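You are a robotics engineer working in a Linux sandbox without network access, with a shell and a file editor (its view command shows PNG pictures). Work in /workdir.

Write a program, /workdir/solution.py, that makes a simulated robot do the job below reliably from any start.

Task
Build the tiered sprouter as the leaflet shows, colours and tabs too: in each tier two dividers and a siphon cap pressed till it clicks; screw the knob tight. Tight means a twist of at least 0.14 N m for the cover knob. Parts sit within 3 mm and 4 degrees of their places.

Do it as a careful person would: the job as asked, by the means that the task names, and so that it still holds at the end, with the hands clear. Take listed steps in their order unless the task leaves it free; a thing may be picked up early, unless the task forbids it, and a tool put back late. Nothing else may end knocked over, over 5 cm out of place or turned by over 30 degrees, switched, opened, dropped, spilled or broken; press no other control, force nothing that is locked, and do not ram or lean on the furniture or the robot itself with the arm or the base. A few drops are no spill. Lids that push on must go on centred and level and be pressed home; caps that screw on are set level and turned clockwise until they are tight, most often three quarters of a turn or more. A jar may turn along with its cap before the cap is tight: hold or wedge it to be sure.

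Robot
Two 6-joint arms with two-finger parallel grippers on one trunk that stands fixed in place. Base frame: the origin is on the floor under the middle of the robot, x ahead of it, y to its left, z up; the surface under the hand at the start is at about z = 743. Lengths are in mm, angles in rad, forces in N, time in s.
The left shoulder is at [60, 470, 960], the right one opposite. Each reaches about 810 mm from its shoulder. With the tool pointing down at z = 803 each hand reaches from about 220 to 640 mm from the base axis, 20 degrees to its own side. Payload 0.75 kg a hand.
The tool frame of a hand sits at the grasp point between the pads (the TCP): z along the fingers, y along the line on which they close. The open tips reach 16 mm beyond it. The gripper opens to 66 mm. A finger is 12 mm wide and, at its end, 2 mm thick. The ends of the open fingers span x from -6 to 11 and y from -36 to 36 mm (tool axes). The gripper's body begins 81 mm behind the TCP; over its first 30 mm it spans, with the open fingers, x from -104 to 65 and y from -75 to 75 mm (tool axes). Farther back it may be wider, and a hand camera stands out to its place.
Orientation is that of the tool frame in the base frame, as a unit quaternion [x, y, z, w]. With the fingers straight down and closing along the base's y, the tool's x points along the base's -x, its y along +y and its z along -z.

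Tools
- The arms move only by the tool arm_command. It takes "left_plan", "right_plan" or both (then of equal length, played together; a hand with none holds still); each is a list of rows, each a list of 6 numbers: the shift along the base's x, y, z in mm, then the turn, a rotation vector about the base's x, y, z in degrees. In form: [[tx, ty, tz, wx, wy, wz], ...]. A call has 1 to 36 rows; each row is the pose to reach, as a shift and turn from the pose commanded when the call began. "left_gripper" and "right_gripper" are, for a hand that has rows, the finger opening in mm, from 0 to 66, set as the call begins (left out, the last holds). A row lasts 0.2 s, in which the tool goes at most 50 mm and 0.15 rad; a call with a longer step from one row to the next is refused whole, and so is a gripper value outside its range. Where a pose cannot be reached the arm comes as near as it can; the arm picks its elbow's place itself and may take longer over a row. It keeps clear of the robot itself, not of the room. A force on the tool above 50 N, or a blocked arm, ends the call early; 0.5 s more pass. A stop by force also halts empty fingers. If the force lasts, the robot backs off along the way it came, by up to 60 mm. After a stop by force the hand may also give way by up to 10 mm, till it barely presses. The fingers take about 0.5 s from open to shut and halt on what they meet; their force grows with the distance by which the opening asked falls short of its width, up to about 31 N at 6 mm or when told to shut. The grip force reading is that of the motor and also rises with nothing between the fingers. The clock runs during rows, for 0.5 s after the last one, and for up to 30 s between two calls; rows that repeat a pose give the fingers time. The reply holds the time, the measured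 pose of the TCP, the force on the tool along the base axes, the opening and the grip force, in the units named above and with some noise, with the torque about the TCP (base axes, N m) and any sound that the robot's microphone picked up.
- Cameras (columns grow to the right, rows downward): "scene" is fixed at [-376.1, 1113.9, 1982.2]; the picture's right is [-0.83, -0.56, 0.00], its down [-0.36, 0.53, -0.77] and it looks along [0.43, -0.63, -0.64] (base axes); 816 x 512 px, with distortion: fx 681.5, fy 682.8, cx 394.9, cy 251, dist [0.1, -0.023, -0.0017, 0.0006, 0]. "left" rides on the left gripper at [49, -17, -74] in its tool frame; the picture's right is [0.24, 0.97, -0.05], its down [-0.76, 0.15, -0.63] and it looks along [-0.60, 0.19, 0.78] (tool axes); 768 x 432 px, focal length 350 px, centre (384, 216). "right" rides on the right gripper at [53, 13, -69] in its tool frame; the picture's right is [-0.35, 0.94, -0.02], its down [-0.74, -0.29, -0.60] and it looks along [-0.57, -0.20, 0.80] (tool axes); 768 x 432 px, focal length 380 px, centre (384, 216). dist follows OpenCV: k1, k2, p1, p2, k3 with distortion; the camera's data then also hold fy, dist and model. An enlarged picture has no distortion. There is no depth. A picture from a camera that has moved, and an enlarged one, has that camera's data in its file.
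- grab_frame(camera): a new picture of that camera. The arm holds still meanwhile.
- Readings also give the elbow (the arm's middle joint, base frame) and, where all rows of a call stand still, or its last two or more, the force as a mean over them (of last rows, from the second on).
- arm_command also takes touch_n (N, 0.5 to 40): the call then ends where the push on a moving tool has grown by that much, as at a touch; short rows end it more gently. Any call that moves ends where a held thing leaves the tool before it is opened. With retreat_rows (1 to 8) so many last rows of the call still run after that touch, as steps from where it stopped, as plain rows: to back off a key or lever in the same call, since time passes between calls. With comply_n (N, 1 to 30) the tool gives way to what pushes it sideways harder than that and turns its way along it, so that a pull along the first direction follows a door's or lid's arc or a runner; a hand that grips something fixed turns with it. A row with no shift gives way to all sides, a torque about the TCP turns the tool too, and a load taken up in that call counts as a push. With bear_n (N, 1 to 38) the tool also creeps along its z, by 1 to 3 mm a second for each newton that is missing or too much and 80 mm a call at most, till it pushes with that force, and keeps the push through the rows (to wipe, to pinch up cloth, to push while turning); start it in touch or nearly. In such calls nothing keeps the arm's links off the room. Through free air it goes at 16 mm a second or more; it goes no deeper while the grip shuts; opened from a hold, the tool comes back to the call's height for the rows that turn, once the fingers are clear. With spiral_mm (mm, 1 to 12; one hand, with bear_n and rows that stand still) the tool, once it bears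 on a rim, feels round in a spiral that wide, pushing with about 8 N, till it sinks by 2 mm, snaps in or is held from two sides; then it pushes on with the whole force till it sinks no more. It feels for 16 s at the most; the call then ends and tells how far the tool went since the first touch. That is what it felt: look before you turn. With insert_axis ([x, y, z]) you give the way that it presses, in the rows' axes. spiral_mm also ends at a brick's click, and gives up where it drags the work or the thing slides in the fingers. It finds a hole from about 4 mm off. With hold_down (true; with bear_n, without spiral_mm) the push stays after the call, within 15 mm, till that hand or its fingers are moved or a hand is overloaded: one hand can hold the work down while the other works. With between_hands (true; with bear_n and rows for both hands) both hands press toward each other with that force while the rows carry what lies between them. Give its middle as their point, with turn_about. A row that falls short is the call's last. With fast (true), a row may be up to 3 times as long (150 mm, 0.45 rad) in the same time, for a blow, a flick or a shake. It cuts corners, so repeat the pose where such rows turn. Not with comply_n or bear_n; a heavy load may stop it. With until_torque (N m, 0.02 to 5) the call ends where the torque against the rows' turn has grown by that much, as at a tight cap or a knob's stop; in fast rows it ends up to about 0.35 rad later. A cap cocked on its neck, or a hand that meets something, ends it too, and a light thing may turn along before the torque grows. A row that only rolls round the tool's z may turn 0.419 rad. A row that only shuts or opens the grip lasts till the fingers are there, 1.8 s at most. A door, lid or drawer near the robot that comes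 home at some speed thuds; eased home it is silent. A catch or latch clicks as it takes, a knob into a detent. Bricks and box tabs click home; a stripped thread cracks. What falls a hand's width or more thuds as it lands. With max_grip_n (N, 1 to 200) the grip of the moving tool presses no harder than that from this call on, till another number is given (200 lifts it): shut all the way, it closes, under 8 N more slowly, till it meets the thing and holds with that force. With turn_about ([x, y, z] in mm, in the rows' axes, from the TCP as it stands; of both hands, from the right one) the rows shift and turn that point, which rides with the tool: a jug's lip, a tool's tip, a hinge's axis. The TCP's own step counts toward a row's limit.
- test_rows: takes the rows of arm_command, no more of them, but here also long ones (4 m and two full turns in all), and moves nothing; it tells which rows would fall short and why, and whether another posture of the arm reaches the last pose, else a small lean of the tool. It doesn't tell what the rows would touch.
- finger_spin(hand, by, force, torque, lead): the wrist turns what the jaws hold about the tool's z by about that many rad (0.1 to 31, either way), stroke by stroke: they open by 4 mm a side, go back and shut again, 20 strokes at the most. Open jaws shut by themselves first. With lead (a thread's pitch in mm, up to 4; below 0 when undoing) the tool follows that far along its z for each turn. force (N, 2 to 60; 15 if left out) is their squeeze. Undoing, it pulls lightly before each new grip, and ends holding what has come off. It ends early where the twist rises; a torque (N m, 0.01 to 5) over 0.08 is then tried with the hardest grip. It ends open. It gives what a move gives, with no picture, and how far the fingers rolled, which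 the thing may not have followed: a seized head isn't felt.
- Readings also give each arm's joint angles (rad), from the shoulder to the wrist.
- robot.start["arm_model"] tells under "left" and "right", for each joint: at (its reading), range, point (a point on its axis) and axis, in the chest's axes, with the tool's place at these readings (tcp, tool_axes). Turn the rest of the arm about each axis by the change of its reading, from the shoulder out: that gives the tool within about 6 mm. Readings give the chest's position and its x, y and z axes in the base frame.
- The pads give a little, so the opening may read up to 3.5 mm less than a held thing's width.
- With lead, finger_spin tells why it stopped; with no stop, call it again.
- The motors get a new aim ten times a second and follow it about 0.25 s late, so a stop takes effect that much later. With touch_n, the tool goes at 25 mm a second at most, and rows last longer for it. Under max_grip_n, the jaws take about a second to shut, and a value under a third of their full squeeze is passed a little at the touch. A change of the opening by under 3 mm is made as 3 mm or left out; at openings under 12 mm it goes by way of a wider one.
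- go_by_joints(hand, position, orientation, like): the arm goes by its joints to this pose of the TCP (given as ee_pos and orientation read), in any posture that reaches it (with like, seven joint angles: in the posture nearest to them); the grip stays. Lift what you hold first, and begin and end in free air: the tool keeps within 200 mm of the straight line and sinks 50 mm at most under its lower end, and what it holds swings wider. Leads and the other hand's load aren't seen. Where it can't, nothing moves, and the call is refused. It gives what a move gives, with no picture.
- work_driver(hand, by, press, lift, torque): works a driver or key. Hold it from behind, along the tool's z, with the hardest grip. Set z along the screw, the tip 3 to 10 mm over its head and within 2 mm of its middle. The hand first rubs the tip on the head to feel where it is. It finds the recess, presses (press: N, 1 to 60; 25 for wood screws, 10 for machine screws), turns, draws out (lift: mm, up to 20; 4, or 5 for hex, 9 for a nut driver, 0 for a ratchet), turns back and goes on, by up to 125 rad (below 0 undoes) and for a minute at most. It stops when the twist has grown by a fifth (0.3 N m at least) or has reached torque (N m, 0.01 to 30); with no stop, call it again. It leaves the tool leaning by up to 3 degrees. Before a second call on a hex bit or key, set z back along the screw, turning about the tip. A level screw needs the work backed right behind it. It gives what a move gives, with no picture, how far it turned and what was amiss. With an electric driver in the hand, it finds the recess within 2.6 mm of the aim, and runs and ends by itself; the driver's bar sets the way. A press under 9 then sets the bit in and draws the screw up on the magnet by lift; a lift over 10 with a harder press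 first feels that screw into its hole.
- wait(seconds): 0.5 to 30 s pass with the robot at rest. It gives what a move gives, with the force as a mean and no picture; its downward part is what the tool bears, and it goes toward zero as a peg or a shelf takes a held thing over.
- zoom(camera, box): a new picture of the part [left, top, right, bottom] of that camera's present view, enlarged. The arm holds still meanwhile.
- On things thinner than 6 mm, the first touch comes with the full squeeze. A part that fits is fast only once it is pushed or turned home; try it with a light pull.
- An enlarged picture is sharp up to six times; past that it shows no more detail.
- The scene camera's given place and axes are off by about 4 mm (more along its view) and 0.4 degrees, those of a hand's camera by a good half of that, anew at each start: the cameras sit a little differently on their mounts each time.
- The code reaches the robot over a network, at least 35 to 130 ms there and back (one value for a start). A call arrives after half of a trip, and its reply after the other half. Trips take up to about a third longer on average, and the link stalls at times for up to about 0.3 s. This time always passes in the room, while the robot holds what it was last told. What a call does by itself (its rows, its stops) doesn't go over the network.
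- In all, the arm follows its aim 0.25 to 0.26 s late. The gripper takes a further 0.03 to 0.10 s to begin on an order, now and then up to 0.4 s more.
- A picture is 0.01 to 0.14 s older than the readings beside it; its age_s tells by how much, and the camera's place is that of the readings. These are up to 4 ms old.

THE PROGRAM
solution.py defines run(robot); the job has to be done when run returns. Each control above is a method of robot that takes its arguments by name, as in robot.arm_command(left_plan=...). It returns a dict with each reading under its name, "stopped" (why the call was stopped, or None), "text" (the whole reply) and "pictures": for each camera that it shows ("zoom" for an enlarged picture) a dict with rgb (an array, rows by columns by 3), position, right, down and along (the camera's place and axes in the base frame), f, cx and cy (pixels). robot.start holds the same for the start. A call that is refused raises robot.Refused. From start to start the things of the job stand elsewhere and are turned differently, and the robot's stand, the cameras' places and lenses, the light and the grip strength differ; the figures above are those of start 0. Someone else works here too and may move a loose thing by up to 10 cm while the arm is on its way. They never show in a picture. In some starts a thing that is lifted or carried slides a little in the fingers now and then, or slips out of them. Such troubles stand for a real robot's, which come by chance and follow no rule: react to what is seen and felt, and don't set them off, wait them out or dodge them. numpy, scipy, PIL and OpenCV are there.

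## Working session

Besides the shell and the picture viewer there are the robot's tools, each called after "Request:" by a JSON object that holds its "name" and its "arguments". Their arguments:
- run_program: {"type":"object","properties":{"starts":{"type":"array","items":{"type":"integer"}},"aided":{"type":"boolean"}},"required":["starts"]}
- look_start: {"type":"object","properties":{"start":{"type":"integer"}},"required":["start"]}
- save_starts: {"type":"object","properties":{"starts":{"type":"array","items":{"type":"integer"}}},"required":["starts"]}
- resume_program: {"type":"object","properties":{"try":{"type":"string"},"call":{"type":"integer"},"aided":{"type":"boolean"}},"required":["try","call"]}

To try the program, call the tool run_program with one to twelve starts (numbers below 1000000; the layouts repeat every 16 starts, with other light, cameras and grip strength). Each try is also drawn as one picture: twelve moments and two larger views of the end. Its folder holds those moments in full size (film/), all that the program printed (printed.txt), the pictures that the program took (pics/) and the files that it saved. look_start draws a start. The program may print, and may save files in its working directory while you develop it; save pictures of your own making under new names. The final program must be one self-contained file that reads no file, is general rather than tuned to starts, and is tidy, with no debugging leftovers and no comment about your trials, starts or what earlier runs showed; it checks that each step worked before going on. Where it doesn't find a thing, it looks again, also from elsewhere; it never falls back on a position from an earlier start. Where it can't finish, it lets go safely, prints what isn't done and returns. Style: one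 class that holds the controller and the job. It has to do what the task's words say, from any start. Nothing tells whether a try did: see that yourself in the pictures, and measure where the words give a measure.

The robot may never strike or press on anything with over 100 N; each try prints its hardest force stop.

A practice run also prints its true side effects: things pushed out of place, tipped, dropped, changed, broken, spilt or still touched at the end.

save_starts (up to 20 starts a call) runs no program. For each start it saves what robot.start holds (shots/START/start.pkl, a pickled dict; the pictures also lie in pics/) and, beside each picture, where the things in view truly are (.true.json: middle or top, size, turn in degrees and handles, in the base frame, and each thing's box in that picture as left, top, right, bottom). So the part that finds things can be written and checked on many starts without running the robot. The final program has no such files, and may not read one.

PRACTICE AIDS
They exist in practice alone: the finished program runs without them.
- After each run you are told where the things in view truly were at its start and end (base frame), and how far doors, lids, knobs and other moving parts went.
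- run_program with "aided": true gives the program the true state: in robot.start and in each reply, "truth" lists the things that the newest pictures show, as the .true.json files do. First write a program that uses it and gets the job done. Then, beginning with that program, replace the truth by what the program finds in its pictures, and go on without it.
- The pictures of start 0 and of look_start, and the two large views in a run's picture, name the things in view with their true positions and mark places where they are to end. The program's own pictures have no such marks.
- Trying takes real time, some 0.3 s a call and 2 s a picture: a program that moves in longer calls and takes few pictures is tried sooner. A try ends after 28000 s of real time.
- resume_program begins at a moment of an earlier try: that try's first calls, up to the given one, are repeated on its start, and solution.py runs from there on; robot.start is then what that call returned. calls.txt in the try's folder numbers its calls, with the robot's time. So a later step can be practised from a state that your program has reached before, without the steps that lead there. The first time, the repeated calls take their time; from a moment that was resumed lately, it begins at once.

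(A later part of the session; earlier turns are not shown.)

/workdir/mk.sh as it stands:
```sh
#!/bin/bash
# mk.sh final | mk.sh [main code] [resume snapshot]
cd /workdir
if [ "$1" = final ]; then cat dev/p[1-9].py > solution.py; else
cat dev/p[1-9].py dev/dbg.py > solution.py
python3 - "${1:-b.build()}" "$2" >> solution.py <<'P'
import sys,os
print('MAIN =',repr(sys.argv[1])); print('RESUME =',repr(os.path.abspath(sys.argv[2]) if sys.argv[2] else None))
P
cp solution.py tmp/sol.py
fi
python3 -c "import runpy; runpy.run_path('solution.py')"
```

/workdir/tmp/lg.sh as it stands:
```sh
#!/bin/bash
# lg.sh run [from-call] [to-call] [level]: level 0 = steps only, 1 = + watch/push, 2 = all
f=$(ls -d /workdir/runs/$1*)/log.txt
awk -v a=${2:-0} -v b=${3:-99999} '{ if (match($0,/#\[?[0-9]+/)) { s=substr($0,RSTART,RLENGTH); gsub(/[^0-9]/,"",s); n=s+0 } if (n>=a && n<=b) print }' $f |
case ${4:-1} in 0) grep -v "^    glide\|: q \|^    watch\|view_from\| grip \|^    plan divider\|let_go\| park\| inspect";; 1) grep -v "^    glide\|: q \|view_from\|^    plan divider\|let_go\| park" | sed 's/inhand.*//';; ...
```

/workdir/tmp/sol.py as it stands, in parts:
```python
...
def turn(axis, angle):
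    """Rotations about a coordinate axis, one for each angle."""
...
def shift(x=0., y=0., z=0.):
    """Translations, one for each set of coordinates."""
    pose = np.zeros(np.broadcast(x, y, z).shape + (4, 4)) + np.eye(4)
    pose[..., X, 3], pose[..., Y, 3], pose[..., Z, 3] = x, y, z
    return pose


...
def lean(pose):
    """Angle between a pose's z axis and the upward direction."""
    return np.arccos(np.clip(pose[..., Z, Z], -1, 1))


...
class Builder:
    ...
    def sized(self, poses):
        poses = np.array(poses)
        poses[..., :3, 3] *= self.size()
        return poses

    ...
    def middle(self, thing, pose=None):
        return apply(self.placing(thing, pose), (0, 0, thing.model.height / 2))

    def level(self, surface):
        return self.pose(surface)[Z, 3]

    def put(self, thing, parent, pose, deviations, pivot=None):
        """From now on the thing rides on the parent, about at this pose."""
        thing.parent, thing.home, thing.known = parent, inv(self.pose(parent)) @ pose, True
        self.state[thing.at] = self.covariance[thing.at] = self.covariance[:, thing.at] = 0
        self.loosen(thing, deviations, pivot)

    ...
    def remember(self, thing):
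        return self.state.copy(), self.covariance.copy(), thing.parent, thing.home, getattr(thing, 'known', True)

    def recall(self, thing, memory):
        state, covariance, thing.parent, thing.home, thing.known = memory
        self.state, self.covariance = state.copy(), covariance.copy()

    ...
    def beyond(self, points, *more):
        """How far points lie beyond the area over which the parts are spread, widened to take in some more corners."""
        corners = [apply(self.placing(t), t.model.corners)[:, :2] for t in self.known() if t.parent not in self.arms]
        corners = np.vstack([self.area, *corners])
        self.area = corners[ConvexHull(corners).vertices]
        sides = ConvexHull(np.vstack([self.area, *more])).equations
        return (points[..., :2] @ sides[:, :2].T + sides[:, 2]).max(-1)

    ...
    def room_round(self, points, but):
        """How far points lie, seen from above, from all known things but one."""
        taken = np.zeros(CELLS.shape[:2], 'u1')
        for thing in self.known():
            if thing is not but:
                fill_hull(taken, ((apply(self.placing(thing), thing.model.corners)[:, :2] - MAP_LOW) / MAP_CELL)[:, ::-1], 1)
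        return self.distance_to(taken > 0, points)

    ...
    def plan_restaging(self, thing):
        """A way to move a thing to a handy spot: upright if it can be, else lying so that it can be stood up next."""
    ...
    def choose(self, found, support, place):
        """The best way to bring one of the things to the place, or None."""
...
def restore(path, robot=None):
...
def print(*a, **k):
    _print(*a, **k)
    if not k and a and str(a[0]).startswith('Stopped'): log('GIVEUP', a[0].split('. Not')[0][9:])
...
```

```bash
cd /workdir && sed -n 130,446p dev/p2.py
```

```text
        self.covariance[np.ix_(thing.at, thing.at)] += spread @ spread.T

    def anchor(self, thing, camera):
        """The thing's place on the ground was taken from the camera's, so it shares the errors of that."""
        (pose, own), (eye, motion) = self.frame(thing), self.frame(camera)
        slopes = at_point(own - motion, self.middle(thing))
        ray = pose[:3, 3] - eye[:3, 3]
        slopes = np.vstack([slopes[:2] - np.outer(ray[:2] / ray[Z], slopes[Z]), slopes[5]])
        at, mixing = thing.at[[X, Y, 5]], np.eye(len(self.state))
        mixing[at] = 2 * mixing[at] - np.linalg.solve(slopes[:, at], slopes)
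        self.covariance = mixing @ self.covariance @ mixing.T

    def remember(self, thing):
        return self.state.copy(), self.covariance.copy(), thing.parent, thing.home, getattr(thing, 'known', True)

    def recall(self, thing, memory):
        state, covariance, thing.parent, thing.home, thing.known = memory
        self.state, self.covariance = state.copy(), covariance.copy()

    def known(self, things=None):
        return [thing for thing in ([*self.parts, self.fallen] if things is None else things) if thing.known]

    # ------------------------------------------------------------ seeing

    def look(self, arm, things=(), margin=15.):
        """A picture of the arm's camera, enlarged round the things."""
        view = Record(arm=arm, reply=self.reply, pose=self.pose(arm.camera), f=arm.f, centre=np.array([384., 216.]),
                      size=(768, 432))
        box = None
        if things:
            pixels, local = project(view, np.vstack([apply(self.placing(t), t.model.corners) for t in things]))
            pad = margin * view.f / np.maximum(local[:, 2:], 30)
            low, high = np.clip([(pixels - pad).min(0), (pixels + pad).max(0)], 0, view.size)
            half = view.centre * max(.2, *((high - low) / view.size))
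            middle = np.clip((low + high) / 2, half, view.size - half)
            if half[0] < 350:
                box = np.rint([*(middle - half), *(middle + half)]).astype(int).tolist()
        reply = self.robot.zoom(camera=arm.name, box=box) if box else self.robot.grab_frame(camera=arm.name)
        picture = reply['pictures']['zoom' if box else arm.name]
        view.rgb = cv2.GaussianBlur(np.asarray(picture['rgb'], 'f4'), (0, 0), .7) * arm.gains[1 if box else 0]
        view.f, view.size = picture['f'], view.rgb.shape[1::-1]
        view.centre = np.array([picture['cx'], picture['cy']]) - .5
        return view

    def occluders(self, view):
        fingers = [finger for arm in self.arms for finger in arm.fingers.values()]
        return [*self.known(), *fingers, self.other(view.arm).body]

    def in_sight(self, view, points, but=None):
        """Which points of the room lie in the picture with nothing known in front of them."""
        view.pose = self.pose(view.arm.camera)
        eye = view.pose[:3, 3]
        pixels, local = project(view, points)
        seen = in_picture(view, pixels) & (local[:, Z] > 10)
        rays = unit(points - eye)
        for other in self.occluders(view):
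            placing = self.placing(other)
            passing = norm(np.cross(rays[seen], placing[:3, 3] - eye), axis=1)
            if other is not but and (passing < 1.5 * other.model.radius).any():
                seen[seen] = ~hidden_by(other.model, apply(inv(placing), points[seen]), apply(inv(placing), eye))
        return seen

    def sight(self, view, thing):
        """The points of the thing's edges that the view should show."""
        placing, edges = self.placing(thing), thing.model.edges
        eye = apply(inv(placing), self.pose(view.arm.camera)[:3, 3])
        points, directions, numbers = edge_points(thing.model, eye, view.f, 6)
        seen = self.in_sight(view, apply(placing, points), None if thing.sized else thing)
        sure, convex = np.array([(edge.sure, edge.convex) for edge in edges])[numbers].T
        tones = np.array([edge.tone or thing.tone for edge in edges])[numbers]
        loose = thing.parent in (self.table, self.board)
        if thing.model is DIVIDER and not loose:
            sure = convex & ((abs(unit(eye)[X]) > .3) | (points[:, Z] > 20))
        if thing.model is DIVIDER and thing.parent in self.arms:
            tones[convex] = 'grey'
        if thing.model in (CAP, KNOB) and not loose:
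            tones[convex] = 'ruddy' if thing.model is CAP else 'dark'
        if thing.model is TIER and loose:
            facing = abs((np.cross(directions, (0, 0, 1)) * unit(eye - points)).sum(1))
            sure &= (facing > .45) | (points[:, Z] > TIER.height - 2)
        backed = hidden_by(thing.model, points, 2 * points - eye)
        if thing.model is TIER and thing.parent in self.tiers:
            backed &= (numbers > 0) | (points[:, Z] > 9)
        useless = np.where(backed, convex, np.isin(tones, ('light', 'crease')))
        sure, seen = sure & ~useless, seen & ~useless
        pixels, onward = (project(view, apply(placing, p[seen]))[0] for p in (points, points + .1 * directions))
        return Record(view=view, thing=thing, points=points[seen], pixels=pixels, numbers=numbers[seen],
                      normals=unit(onward - pixels)[:, ::-1] * (-1, 1), sure=sure[seen], share=seen[sure].mean(),
                      tones=tones[seen])

    def slopes(self, sight):
        """How far the sight's points now lie along their normals, how that changes with the state, and px per mm."""
        view, size = sight.view, self.size(sight.thing)
        (pose, own), (view.pose, camera) = self.frame(sight.thing), self.frame(view.arm.camera)
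        places = apply(pose, sight.points * size)
        pixels, local = project(view, places)
        scale = view.f / np.maximum(local[:, Z], 1)
        pull = np.c_[sight.normals, -(sight.normals * (pixels - view.centre)).sum(1) / view.f]
        pull = pull * scale[:, None] @ view.pose[:3, :3].T
        slopes = np.c_[pull, np.cross(places, pull)] @ (own - camera)
        slopes[:, 0] = sight.thing.sized * (pull * (places - pose[:3, 3])).sum(1) / size
        return ((pixels - sight.pixels) * sight.normals).sum(1), slopes, scale

    def match(self, sight, most):
        """Notes the likeliest edges near each point of a sight, as far out as it may be wrong."""
        slopes = self.slopes(sight)[1][::4]
        doubt = np.sqrt(((slopes @ self.covariance) * slopes).sum(1).max())
        sight.reach = int(min(most, 3 * doubt + 7)) // 2 * 2
        evidence, places = edge_evidence(sight.view.rgb, sight.pixels, sight.normals, sight.tones, sight.reach)
        evidence[~sight.sure] *= most < 10
        sight.slide = sight.normals @ best_slide(evidence, sight.normals, sight.reach) if most > 20 else 0
        best = np.argsort(-evidence, 1)[:, :5]
        sight.evidence, sight.places = np.take_along_axis(evidence, best, 1), np.take_along_axis(places, best, 1)

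    def fit(self, thing, views, guess=0):
        """Updates the filter so that the thing's model lies on the views' edges, and tells how well it does."""
        prior, self.state = self.state, self.state + guess
        for most in (48, 16, 8, 4):
            sights = [sight for sight in (self.sight(view, thing) for view in views) if sight.sure.sum() > 7]
            if not sights:
                return Record(quality=0., score=0., share=0., surprise=0., sights=[])
            for sight in sights:
                self.match(sight, most)
            for step, narrowing in enumerate((3, 4, 5, 6.5)):
                normal, pull = 0, 0
                for sight in sights:
                    moved, slopes, scale = self.slopes(sight)
                    blur = np.hypot(max(sight.reach / narrowing, .9), .12 * scale)
                    misses = sight.places - moved[:, None]
                    offsets = misses - np.reshape(sight.slide, (-1, 1)) * (step == 0)
                    odds = sight.evidence * np.exp(-.5 * (offsets / blur[:, None]) ** 2)
                    total = odds.sum(1)
                    sight.weights = 1.12 * total / (total + .12)
                    variance = self.doubt ** 2 + blur ** 2 / 2 + (.25 * scale) ** 2
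                    trust = sight.weights * min(1, 70 / len(total)) / variance
                    normal = normal + slopes.T @ (slopes * trust[:, None])
                    pull = pull + slopes.T @ (trust * (odds * misses).sum(1) / (total + 1e-9))
                used = np.flatnonzero(np.diag(normal))
                square = np.ix_(used, used)
                gain = inv(np.eye(len(used)) + normal[square] @ self.covariance[square])
                force = gain @ (pull + normal @ (self.state - prior))[used]
                self.state = prior + self.covariance[:, used] @ force
        surprise = force @ self.covariance[square] @ force
        shrunk = self.covariance - self.covariance[:, used] @ gain @ normal[square] @ self.covariance[used]
        self.covariance = (shrunk + shrunk.T) / 2
        counts = np.array([min(sight.sure.sum(), 60) for sight in sights]) + 1e-9
        supports = [support(sight.weights[sight.sure], sight.normals[sight.sure]) for sight in sights]
        return Record(quality=np.average(supports, weights=counts), surprise=surprise, sights=sights,
                      score=np.mean(np.concatenate([sight.weights for sight in sights])),
                      share=max(sight.share for sight in sights))

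    def track(self, thing, views, slack=None, least=.6, guess=0):
        """Looks for the thing close to where it is thought to be. Nothing is learnt unless it is found."""
        memory = self.remember(thing)
        if slack is not None:
            self.loosen(thing, slack, apply(self.pose(thing.parent), TIP) if thing.parent in self.arms else None)
        result = self.fit(thing, views, guess)
        found = max(result.quality, result.score - .2) > least and result.surprise < 30
        if not found:
            self.recall(thing, memory)
        return found

    def track_held(self, thing, views, slack=1.):
        """Tracks a thing in the fingers, also if it has slid down or swung between them."""
        if self.track(thing, views, slack * SLIDE, .6):
            return True
        arm, memory, results = thing.parent, self.remember(thing), []
        tips = self.pose(arm) @ shift(*TIP)
        down = unit(-tips[Z, :3] * (1, 0, 1))
        slides = product(shift(*np.outer(down, (0, 6, 12, 18))), turn(Y, (0, -.2, .2)))
        for pose in tips @ slides @ inv(tips) @ self.pose(thing):
            self.put(thing, arm, pose, 1.5 * thing.model.play, tips[:3, 3])
            result = self.fit(thing, views)
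            results.append(((result.quality + result.score) / 2 - (result.surprise / 55) ** 2, self.remember(thing)))
            self.recall(thing, memory)
        quality, memory = max(results, key=lambda result: result[0])
        if quality > .5:
            self.recall(thing, memory)
        return quality > .5

    def relocate(self, thing, view, radius=70.):
        """Tracks a thing that the view may show farther from its place than a fit reaches."""
        stance = shift(z=(self.level(thing) - self.level(self.resting(thing)[0])) / self.size())
        for found in self.spot(view, thing, stance, self.middle(thing), radius)[:1]:
            (pose, own), camera = self.frame(thing), self.frame(view.arm.camera)[1]
            miss = min((change_between(pose, found @ twin) for twin in BOTH_WAYS), key=lambda miss: abs(miss[5]))
            slopes = at_point(own - camera, pose[:3, 3])
            spread = slopes @ self.covariance @ slopes.T + np.diag(np.square((3, 3, 6, .2, .2, .05)))
            return self.track(thing, [view], least=.72, guess=self.covariance @ slopes.T @ np.linalg.solve(spread, miss))
        return None

    def resting(self, thing):
        """The surface on which a loose thing is expected, and by how much its height and its lean may differ."""
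        if thing.model.twins is None:
            return self.board, 6., .25 if thing.model is KNOB else .05
        if thing is self.base:
            return self.table, .5, .002
        if thing is self.fallen:
            return self.board, 14., .25
        return (self.board, 7., .06) if thing.disturbed else (self.board, .5, .002)

    def try_poses(self, thing, view, poses, slack=4., least=.7, share=.45):
        """Fits a loose thing from each of the poses and keeps the best fit, if it is good. Returns the good fits."""
        memory, results = self.remember(thing), []
        surface, rise, tipped = self.resting(thing)
        for pose in poses:
            self.put(thing, surface, pose, (slack, slack, rise, tipped, tipped, min(slack / thing.model.radius, .25)))
            self.anchor(thing, view.arm.camera)
            result = self.fit(thing, [view])
            result.memory, result.pose = self.remember(thing), self.pose(thing)
            self.recall(thing, memory)
            if min(result.quality, result.score + .2) > least and result.surprise < 30 and result.share > share:
                results.append(result)
        results.sort(key=lambda result: -result.score)
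        if results:
            self.recall(thing, results[0].memory)
        return results

    def uncovered(self, view, but=None):
        """Mask of the pixels that show neither a finger nor a known thing."""
        view.pose = self.pose(view.arm.camera)
        mask = np.ones(view.size[::-1], 'u1')
        for thing in self.occluders(view):
            if thing is not but and not (but is self.fallen and thing.model is TIER):
                placing = self.placing(thing)
                for solid in thing.model.solids:
                    pixels, local = project(view, apply(placing, solid))
                    if local[:, Z].min() > 0 or thing.parent is view.arm:
                        fill_hull(mask, pixels, 0)
        return cv2.erode(mask, np.ones((5, 5)))

    def likeness(self, view, thing, free):
        """For each pixel: from 1 where it looks like the thing to -1 where it doesn't. White counts by contrast."""
        sure, level = tone_measures(view.rgb, thing.tone)
        width = int(14 * view.f / (view.pose[Z, 3] - self.level(self.board))) | 1
        if thing.model is DIVIDER:
            sure = sure * ramp(cv2.morphologyEx(level, cv2.MORPH_TOPHAT, np.ones((width, width))), .08, .3)
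        elif thing.tone == 'white':
            nearby, count = (cv2.blur(image.astype('f4'), (3 * width // 2,) * 2) for image in (level * free, free))
            sure = sure * ramp(level - nearby / (count + 1e-6), -.04, .04)
        return (2 * sure - 1) * free

    def spot(self, view, thing, stance, near=None, radius=150.):
        """Poses, best first, in which the thing would explain a patch of the view, resting in this stance."""
        model, cell, ground = thing.model, thing.model.cell, self.level(self.resting(thing)[0])
        likeness = self.likeness(view, thing, self.uncovered(view, thing))
        eye = view.pose[:3, 3]
        near, radius = (eye[:2], 1.5 * (eye[Z] - ground)) if near is None else (near[:2], radius)
        low, high = np.maximum(near - radius, MAP_LOW), np.minimum(near + radius, MAP_HIGH)
        if (high - low).min() < 20:
            return []
        yaws = model.yaws[:1] if model.twins is None and abs(stance[Z, Z]) > .9 else model.yaws
        turned = turn(Z, yaws) @ self.sized(stance)
        solids = [apply(self.placing(thing, turned), solid) for solid in model.ridges or model.solids]
        z = ground + max(solid[..., Z].max() for solid in solids)
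        half, tile = int((1.15 * model.radius + 1.3 * min(model.height, 30)) / cell), int(100 / cell)
        flat = from_above(view, cv2.blur(likeness, (2, 2)), low - half * cell, high + half * cell, cell, z)
        scores, which = np.zeros((2, len(flat) - 2 * half, flat.shape[1] - 2 * half))
        for i, j in np.mgrid[:len(scores):tile, :scores.shape[1]:tile].reshape(2, -1).T:
            patch = flat[i:i + tile + 2 * half, j:j + tile + 2 * half]
            place = np.array([*(low + cell * (np.array([i, j]) + np.array(patch.shape) / 2 - half)), ground])
            for k in range(len(yaws)):
                inside = np.zeros((2 * half + 1,) * 2, 'f4')
                for solid in solids:
                    rays = solid[k] + place - eye
                    shadow = (eye + rays * ((z - eye[Z]) / rays[:, 2:]) - place)[:, :2]
                    fill_hull(inside, shadow[:, ::-1] / cell + half, 1)
                if (patch > 0).sum() < .3 * inside.sum():
                    break
                rim = cv2.dilate(inside, np.ones((7, 7))) - inside
                score = cv2.matchTemplate(patch, .6 * inside / inside.sum() - .4 * rim / rim.sum(), cv2.TM_CCORR)
                here = np.s_[i:i + tile, j:j + tile]
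                which[here][score > scores[here]] = k
                scores[here] = np.maximum(score, scores[here])
        poses = []
        while scores.max() > .33 and len(poses) < 9:
            peak = np.unravel_index(scores.argmax(), scores.shape)
            k = int(which[peak])
            poses.append(shift(*(low + cell * np.array(peak)), ground) @ turned[k])
            footprint = np.vstack([solid[k] for solid in solids])[:, None] * 1.5 + circle(4, 0, count=6)
            fill_hull(scores, (footprint.reshape(-1, 3)[:, :2] / cell + peak)[:, ::-1], 0)
        return poses

    def discover(self, view, things, near=None, radius=150.):
        """Looks all over the view for those of the things that aren't known."""
        for kind in {(thing.model.name, thing.tone): thing for thing in things if not thing.known}.values():
            missing = [t for t in things if t.model is kind.model and t.tone == kind.tone and not t.known]
            poses = [pose for stance in kind.model.stances for pose in self.spot(view, kind, stance, near, radius)]
            failures = 0
            while missing and poses and failures < 3:
                close = [norm(self.middle(kind, pose) - self.middle(kind, poses[0])) < 12 for pose in poses]
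                rivals = [pose for pose, is_close in zip(poses, close) if is_close]
                poses = [pose for pose, is_close in zip(poses, close) if not is_close]
                if self.try_poses(missing[0], view, rivals, share=.6 if kind.tone == 'white' else .5):
                    missing.pop(0)
                else:
                    failures += 1

    def map_ground(self, view):
        """Notes where the view shows bare table, bare board or something else."""
        free = self.uncovered(view)
        z = self.level(self.table) + 4
        rgb = from_above(view, cv2.blur(view.rgb, (3, 3)), MAP_LOW, MAP_HIGH, MAP_CELL, z) + 1
        distance = norm(CELLS - view.pose[:2, 3], axis=2) / (view.pose[Z, 3] - z)
        seen = (from_above(view, free, MAP_LOW, MAP_HIGH, MAP_CELL, z) > .99) & (distance < 1.4)
        warmth = np.log(rgb[..., 0] / rgb[..., 2])
        inner = seen & (CELLS[..., X] > 340) & (self.beyond(CELLS) < 60)
        if inner.sum() < 500:
            return
        grey = np.median(rgb[inner & (warmth < np.percentile(warmth[inner], 5) + .12)], 0)
        warmth -= np.log(grey[0] / grey[2])
        light = rgb.sum(2) / grey.sum()
        kind = np.where((abs(warmth) < .16) & (light > .55) & (light < 1.5), TABLE,
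                        np.where((warmth > .2) & (warmth < .9) & (light > .8), BOARD, 0))
        for k, votes in enumerate(self.ground_votes):
            votes += (seen & (kind == k)) / (1 + distance ** 2)
```

```bash
cd /workdir/tmp && grep -n "stances" ../dev/p1.py; cat > t22.py <<'E'
import sys,glob,time,os,io,contextlib
os.environ['OFFLINE']='1'
from sol import *
import sol
rng=np.random.default_rng(int(sys.argv[1]))
B=sol.Builder
fs=sorted(glob.glob('/workdir/runs/057_start*/snap/add_*.pkl'))
rng.shuffle(fs)
t00=time.time()
for f in fs*5:
    if time.time()-t00>400: break
    b,m=restore(f)
    ch,sup,place=m['args']
    if ch[0].model.twins is not None: continue
    for t in [t for t in ch if not t.fitted and t.known]:
        mem=b.remember(t); p0=b.middle(t)
        for k in range(2):
            b.recall(t,mem)
            for _ in range(50):
                p=p0[:2]+rng.uniform(-80,80,2)
                if b.room_round(p[None],t)[0]>22 and b.beyond(p[None])[0]<20: break
            si=rng.choice([0,1,1,2]); st=t.model.stances[si]
            pose=shift(*p,b.level(b.board)-8*rng.integers(2))@turn(Z,rng.uniform(0,7))@b.sized(st)
            b.put(t,b.board,pose,(1,1,1,0,0,0))
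            seq=[]
            for it in range(7):
                mv=B.choose(b,[t],sup,place)
                if mv: seq.append(f'OK{mv.cost:.0f}{mv.arm.name[0]}'); break
                mv=B.plan_restaging(b,t)
                if not mv: seq.append('NONE'); break
                seq.append(f'{mv.cost:.0f}/{np.degrees(lean(mv.rest)):.0f}')
                b.put(t,b.board,mv.rest,(1,1,1,0,0,0))
            print('>',f[-30:-4],t.name,p.round(),'reach',round(norm(p-b.left.shoulder[:2])),'st',si,' '.join(seq),flush=True)
        b.recall(t,mem)
E
(python3 t22.py 1 | grep '^>' > o1.txt) & python3 t22.py 2 | grep '^>' > o2.txt; wait; cat o1.txt o2.txt | wc -l; cat o1.txt o2.txt | grep -v OK | sort -k8 | head -60
```

```text
275:    stances=[UPRIGHT], twins=BOTH_WAYS, cell=2.5, yaws=around(90)[:45], gates=(), across=5.5, gape=26.,
283:    stances=[UPRIGHT], twins=UPRIGHT[None], cell=3., yaws=around(72), gates=(6,), stirs=(3, 5), across=2.4,
295:    stances=[UPRIGHT], twins=BOTH_WAYS, cell=2.5, yaws=around(90)[:45], gates=(6,), stirs=(3, 5), across=22.,
301:    stances=[UPRIGHT], twins=BOTH_WAYS, cell=1.4, yaws=around(180)[:90], gates=(32, 18), stirs=(3, 4.5), across=4.,
308:    stances=[shift(z=9), shift(z=9) @ turn(Y, .7), shift(z=9) @ turn(Y, -.7), shift(z=41)], twins=UPRIGHT[None], cell=2.,
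316:    stances=[UPRIGHT, shift(-10, 0, 8) @ turn(Y, pi / 2), shift(z=20) @ DOWN], twins=None, cell=.8, yaws=around(24),
322:    stances=[UPRIGHT, shift(-10, 0, 15) @ turn(Y, pi / 2), shift(z=19) @ DOWN], twins=None, cell=1., yaws=around(24),
820
> 057_start138/snap/add_0211 siphon cap 1 [643. 161.] reach 660 st 2 NONE
> 057_start135/snap/add_0196 siphon cap 3 [723. 231.] reach 705 st 2 NONE
> 057_start135/snap/add_0196 siphon cap 3 [746. 280.] reach 711 st 0 NONE
> 057_start135/snap/add_0367 siphon cap 3 [732. 234.] reach 712 st 1 NONE
> 057_start135/snap/add_0367 siphon cap 3 [736. 223.] reach 720 st 1 NONE
> 057_start135/snap/add_0367 siphon cap 3 [734. 215.] reach 721 st 1 NONE
> 057_start135/snap/add_0367 siphon cap 3 [746. 249.] reach 721 st 1 NONE
> 057_start135/snap/add_0367 siphon cap 3 [737. 220.] reach 722 st 0 NONE
> 057_start135/snap/add_0367 siphon cap 3 [746. 234.] reach 726 st 0 NONE
> 057_start135/snap/add_0544 siphon cap 3 [746. 218.] reach 731 st 0 NONE
```

```bash
cd /workdir/tmp && cat o1.txt o2.txt | grep OK | sed -E 's/.*(cap|knob).* st ([0-9]) (.*)/\1 \2 \3/' | awk '{print $1,$2,NF-3}' | sort | uniq -c; cat o1.txt o2.txt | grep OK | awk '{for(i=1;i<=NF;i++) if ($i ~ /^[2-4][0-9]\//) {print; break}}' | head -20; cd ..; ./mk.sh "b.add(*args); [b.add(*s) for s in list(b.steps())[-2:]]; b.withdraw()" runs/057_start131/snap/add_0569.pkl
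```

```text
    165 cap 0 0
      1 cap 0 1
    203 cap 1 1
    156 cap 1 2
    185 cap 2 2
     23 knob 0 0
     42 knob 1 1
      7 knob 1 2
     28 knob 2 2
> 057_start137/snap/add_0615 siphon cap 3 [546. 359.] reach 499 st 1 21/90 4/0 OK3l
> 057_start137/snap/add_0195 siphon cap 2 [361. 369.] reach 318 st 2 23/90 4/0 OK3l
> 057_start137/snap/add_0195 siphon cap 3 [551. 388.] reach 498 st 1 21/90 4/0 OK3l
> 057_start137/snap/add_0195 siphon cap 3 [561. 361.] reach 513 st 1 22/90 4/0 OK3l
> 057_start131/snap/add_0209 siphon cap 3 [333. 129.] reach 437 st 2 24/90 4/0 OK2l
> 057_start138/snap/add_0396 siphon cap 1 [601. 256.] reach 582 st 1 22/90 4/0 OK2l
> 057_start135/snap/add_0367 siphon cap 2 [617. 340.] reach 572 st 2 24/90 4/0 OK4l
> 057_start138/snap/add_0211 siphon cap 1 [615. 284.] reach 585 st 1 22/90 5/0 OK3l
> 057_start137/snap/add_0403 siphon cap 2 [363. 379.] reach 316 st 1 21/90 4/0 OK3l
> 057_start135/snap/add_0196 siphon cap 2 [623. 341.] reach 578 st 2 25/90 4/0 OK2l
> 057_start137/snap/add_0195 siphon cap 2 [347. 402.] reach 295 st 1 21/90 4/0 OK3l
> 057_start137/snap/add_0195 siphon cap 3 [503. 378.] reach 453 st 2 24/90 4/0 OK3l
> 057_start131/snap/add_0209 siphon cap 3 [285. 185.] reach 363 st 1 21/90 4/0 OK2l
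> 057_start135/snap/add_0367 siphon cap 2 [577. 318.] reach 539 st 2 24/90 4/0 OK4l
> 057_start138/snap/add_0211 siphon cap 1 [647. 247.] reach 628 st 2 24/90 5/0 OK3l
> 057_start138/snap/add_0211 siphon cap 3 [621. 338.] reach 576 st 2 24/90 5/0 OK3l
> 057_start137/snap/add_0403 siphon cap 2 [350. 429.] reach 293 st 2 23/90 4/0 OK3l
> 057_start137/snap/add_0403 siphon cap 3 [523. 399.] reach 468 st 1 21/90 4/0 OK3l
> 057_start135/snap/add_0544 siphon cap 3 [679. 228.] reach 665 st 1 24/90 4/0 OK2l
> 057_start135/snap/add_0544 siphon cap 3 [646. 348.] reach 599 st 2 24/90 4/0 OK2l
```

Request:
{"name": "resume_program", "arguments": {"try": "057_start131", "call": 569, "aided": true}}

```text
start 131: the program ran to its end; ended at 1427 s after 361 calls; force stops 0; side effects: none; picture: runs/058_start131/film.png
truly, at the start (base frame, mm): sprouter base middle [433.0, 11.0, 758.0], turned 65.0 degrees; green tier middle [473.0, -195.0, 765.0], turned 91.0 degrees; bed divider middle [503.0, -381.0, 757.0], turned 82.0 degrees; bed divider middle [508.0, -413.0, 757.0], turned 79.0 degrees; yellow tier middle [446.0, 348.0, 765.0], turned 10.0 degrees; bed divider middle [488.0, -462.0, 757.0], turned 85.0 degrees; bed divider middle [642.0, -361.0, 757.0], turned 94.0 degrees; orange tier middle [607.0, -191.0, 765.0], turned 85.0 degrees; bed divider middle [664.0, -382.0, 757.0], turned 95.0 degrees; bed divider middle [640.0, -454.0, 757.0], turned 88.0 degrees; sprouter cover middle [474.0, 196.0, 760.0], turned -162.0 degrees; siphon cap middle [563.0, 383.0, 744.0], turned 105.0 degrees; siphon cap middle [436.0, 439.0, 746.0], turned 131.0 degrees; siphon cap middle [318.0, 141.0, 752.0], turned 163.0 degrees; cover knob middle [241.0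, 388.0, 749.0], turned 70.0 degrees; siphon board middle [395.0, 263.0, 740.0], turned 11.0 degrees
truly, at the end (base frame, mm): sprouter base middle [360.0, 29.0, 758.0], turned -1.0 degrees; green tier middle [369.0, 30.0, 794.0], turned -2.0 degrees; yellow tier middle [350.0, 30.0, 830.0], turned 178.0 degrees; orange tier middle [369.0, 29.0, 866.0], turned -3.0 degrees; sprouter cover middle [359.0, 30.0, 897.0], turned 176.0 degrees; cover knob middle [359.0, 30.0, 912.0], turned -55.0 degrees; siphon board middle [396.0, 263.0, 740.0], turned 11.0 degrees; divider board middle [561.0, -298.0, 746.0], turned -86.0 degrees
```

```bash
cd /workdir && python3 tmp/su.py 058 | cut -c1-420; W=150 tmp/lg.sh 058_start131 569 760 0 | head -90
```

```text
058/131  |569 Crpsrps!p:.~ |631 Vp!:. |668 KrpL?rpsL?p:.k.ooooooooot END 930 1427.3
#569 t=0 add ['siphon cap 1', 'siphon cap 2', 'siphon cap 3'] orange tier [50.0, 0.0, 10.0]
#569 t=0 restage ['siphon cap 1']
    plan siphon cap 1: left cost 12.2 tilts 38 37 w 16.7 goal [408. 440. 750.] lean 105 yaw 120 cpu 0.1
#569 t=0 pick .
#577 t=846 set_down . [408.0, 440.0, 745.0]
#586 t=861 restage ['siphon cap 1']
    plan siphon cap 1: left cost 4.0 tilts 37 44 w 16.7 goal [408. 444. 738.] lean 8 yaw -90 cpu 0.2
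#586 t=861 pick .
#595 t=879 set_down . [408.0, 444.0, 737.0]
    plan siphon cap 1: left cost 2.7 tilts 8 8 w 16.7 goal [419.  26. 856.] lean 0 yaw -167 cpu 0.1
    !! lag [-8. 34.  3. -1.  1.  2.] [5.6 5.5 1.7]
#606 t=903 pick .
#614 t=916 seat . 0
#618 t=924 thread . 12 1
#618 t=924 line_up . 18 [0.0, 0.0, 0.0] False
    #624 stir 3: moved [-1.4 -0.6 -5.9] h 11.2 -> 5.6 off [-1.1 -0.3] F [-8.8 -0.4 -0.5]
    #626 past 12 True: h 5.6 top 5.7 -> -0.8 off [-1.1 -0.3] -> [ 1.2 -0.7]
  #628 arm_command: None heard: snap
    #628 bear 16: moved [-1.5 -0.2 -4.4] z 883.3 F [ 9.9  0.9 20.6] w 15.8 tilt 3 snap
#631 t=943 add ['cover'] orange tier [0.0, 0.0, 34.0]
    plan cover: left cost 2.1 tilts 0 0 w 22.9 goal [366.  28. 882.] lean 0 yaw -2 cpu 0.0
#633 t=951 pick .
#643 t=965 seat . 0
    !! lag [ -8. -49.  21.  -1. -10.  -7.] [ 2.1 -3.7  1.3]
#647 t=969 thread . 6 1.6
#647 t=969 line_up . 12 [0.0, 0.0, 0.0] False
    #661 past 6 True: h 0.7 top 1.8 -> 1.6 off [ 0.6 -0.4] -> [ 0.4 -0.9]
#668 t=992 add ['knob'] cover [0.0, 0.0, 21.0]
#670 t=997 restage ['knob']
    plan knob: left cost 2.7 tilts 8 35 w 31.3 goal [344. 300. 746.] lean 8 yaw 90 cpu 0.0
#670 t=997 pick .
#672 t=1000 lose knob
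  #672 pick FAILED
#672 t=1000 search ['knob'] .
#676 t=1006 restage ['knob']
    plan knob: left cost 3.1 tilts 0 39 w 31.3 goal [412. 356. 746.] lean 8 yaw 90 cpu 0.0
#676 t=1006 pick .
#685 t=1019 set_down . [412.0, 356.0, 745.0]
#695 t=1034 lose knob
  #695 set_down FAILED
#695 t=1034 search ['knob'] .
    plan knob: left cost 1.9 tilts 1 0 w 31.3 goal [366.  29. 903.] lean 0 yaw -122 cpu 0.0
#700 t=1043 pick .
#710 t=1055 seat . 0
#714 t=1060 thread . 10 1
#714 t=1060 line_up . 16 [0.0, 0.0, 0.0] False
#725 t=1069 knob_caught .
  #730 knob_caught FAILED
    #730 past 10 False: h 10.0 top 10.2 -> 10.3 off [1.9 0. ] -> [2.4 0.3]
#730 t=1074 line_up . 16 [0.0, 0.0, 0.0] True
    #739 past 10 True: h 8.0 top 8.1 -> 7.6 off [0.4 0.4] -> [-0.1 -0.1]
#739 t=1081 screw .
#742 t=1086 approach .
#754 t=1104 stroke . 0.04
    #756 roll 1.77 q5 -0.66 T 0.05 F [-4.3  6.8  0.7] z 932.6 
    #757 roll 1.77 q5 1.11 T 0.04 F [-5.7  9.6  1. ] z 932.2 
    #758 roll 1.77 q5 2.88 T 0.05 F [ 3.7 -7.4 10.6] z 931.7 
  #758 stroke FAILED
```

```bash
cd /workdir && ./mk.sh
```

```text
(no output)
```

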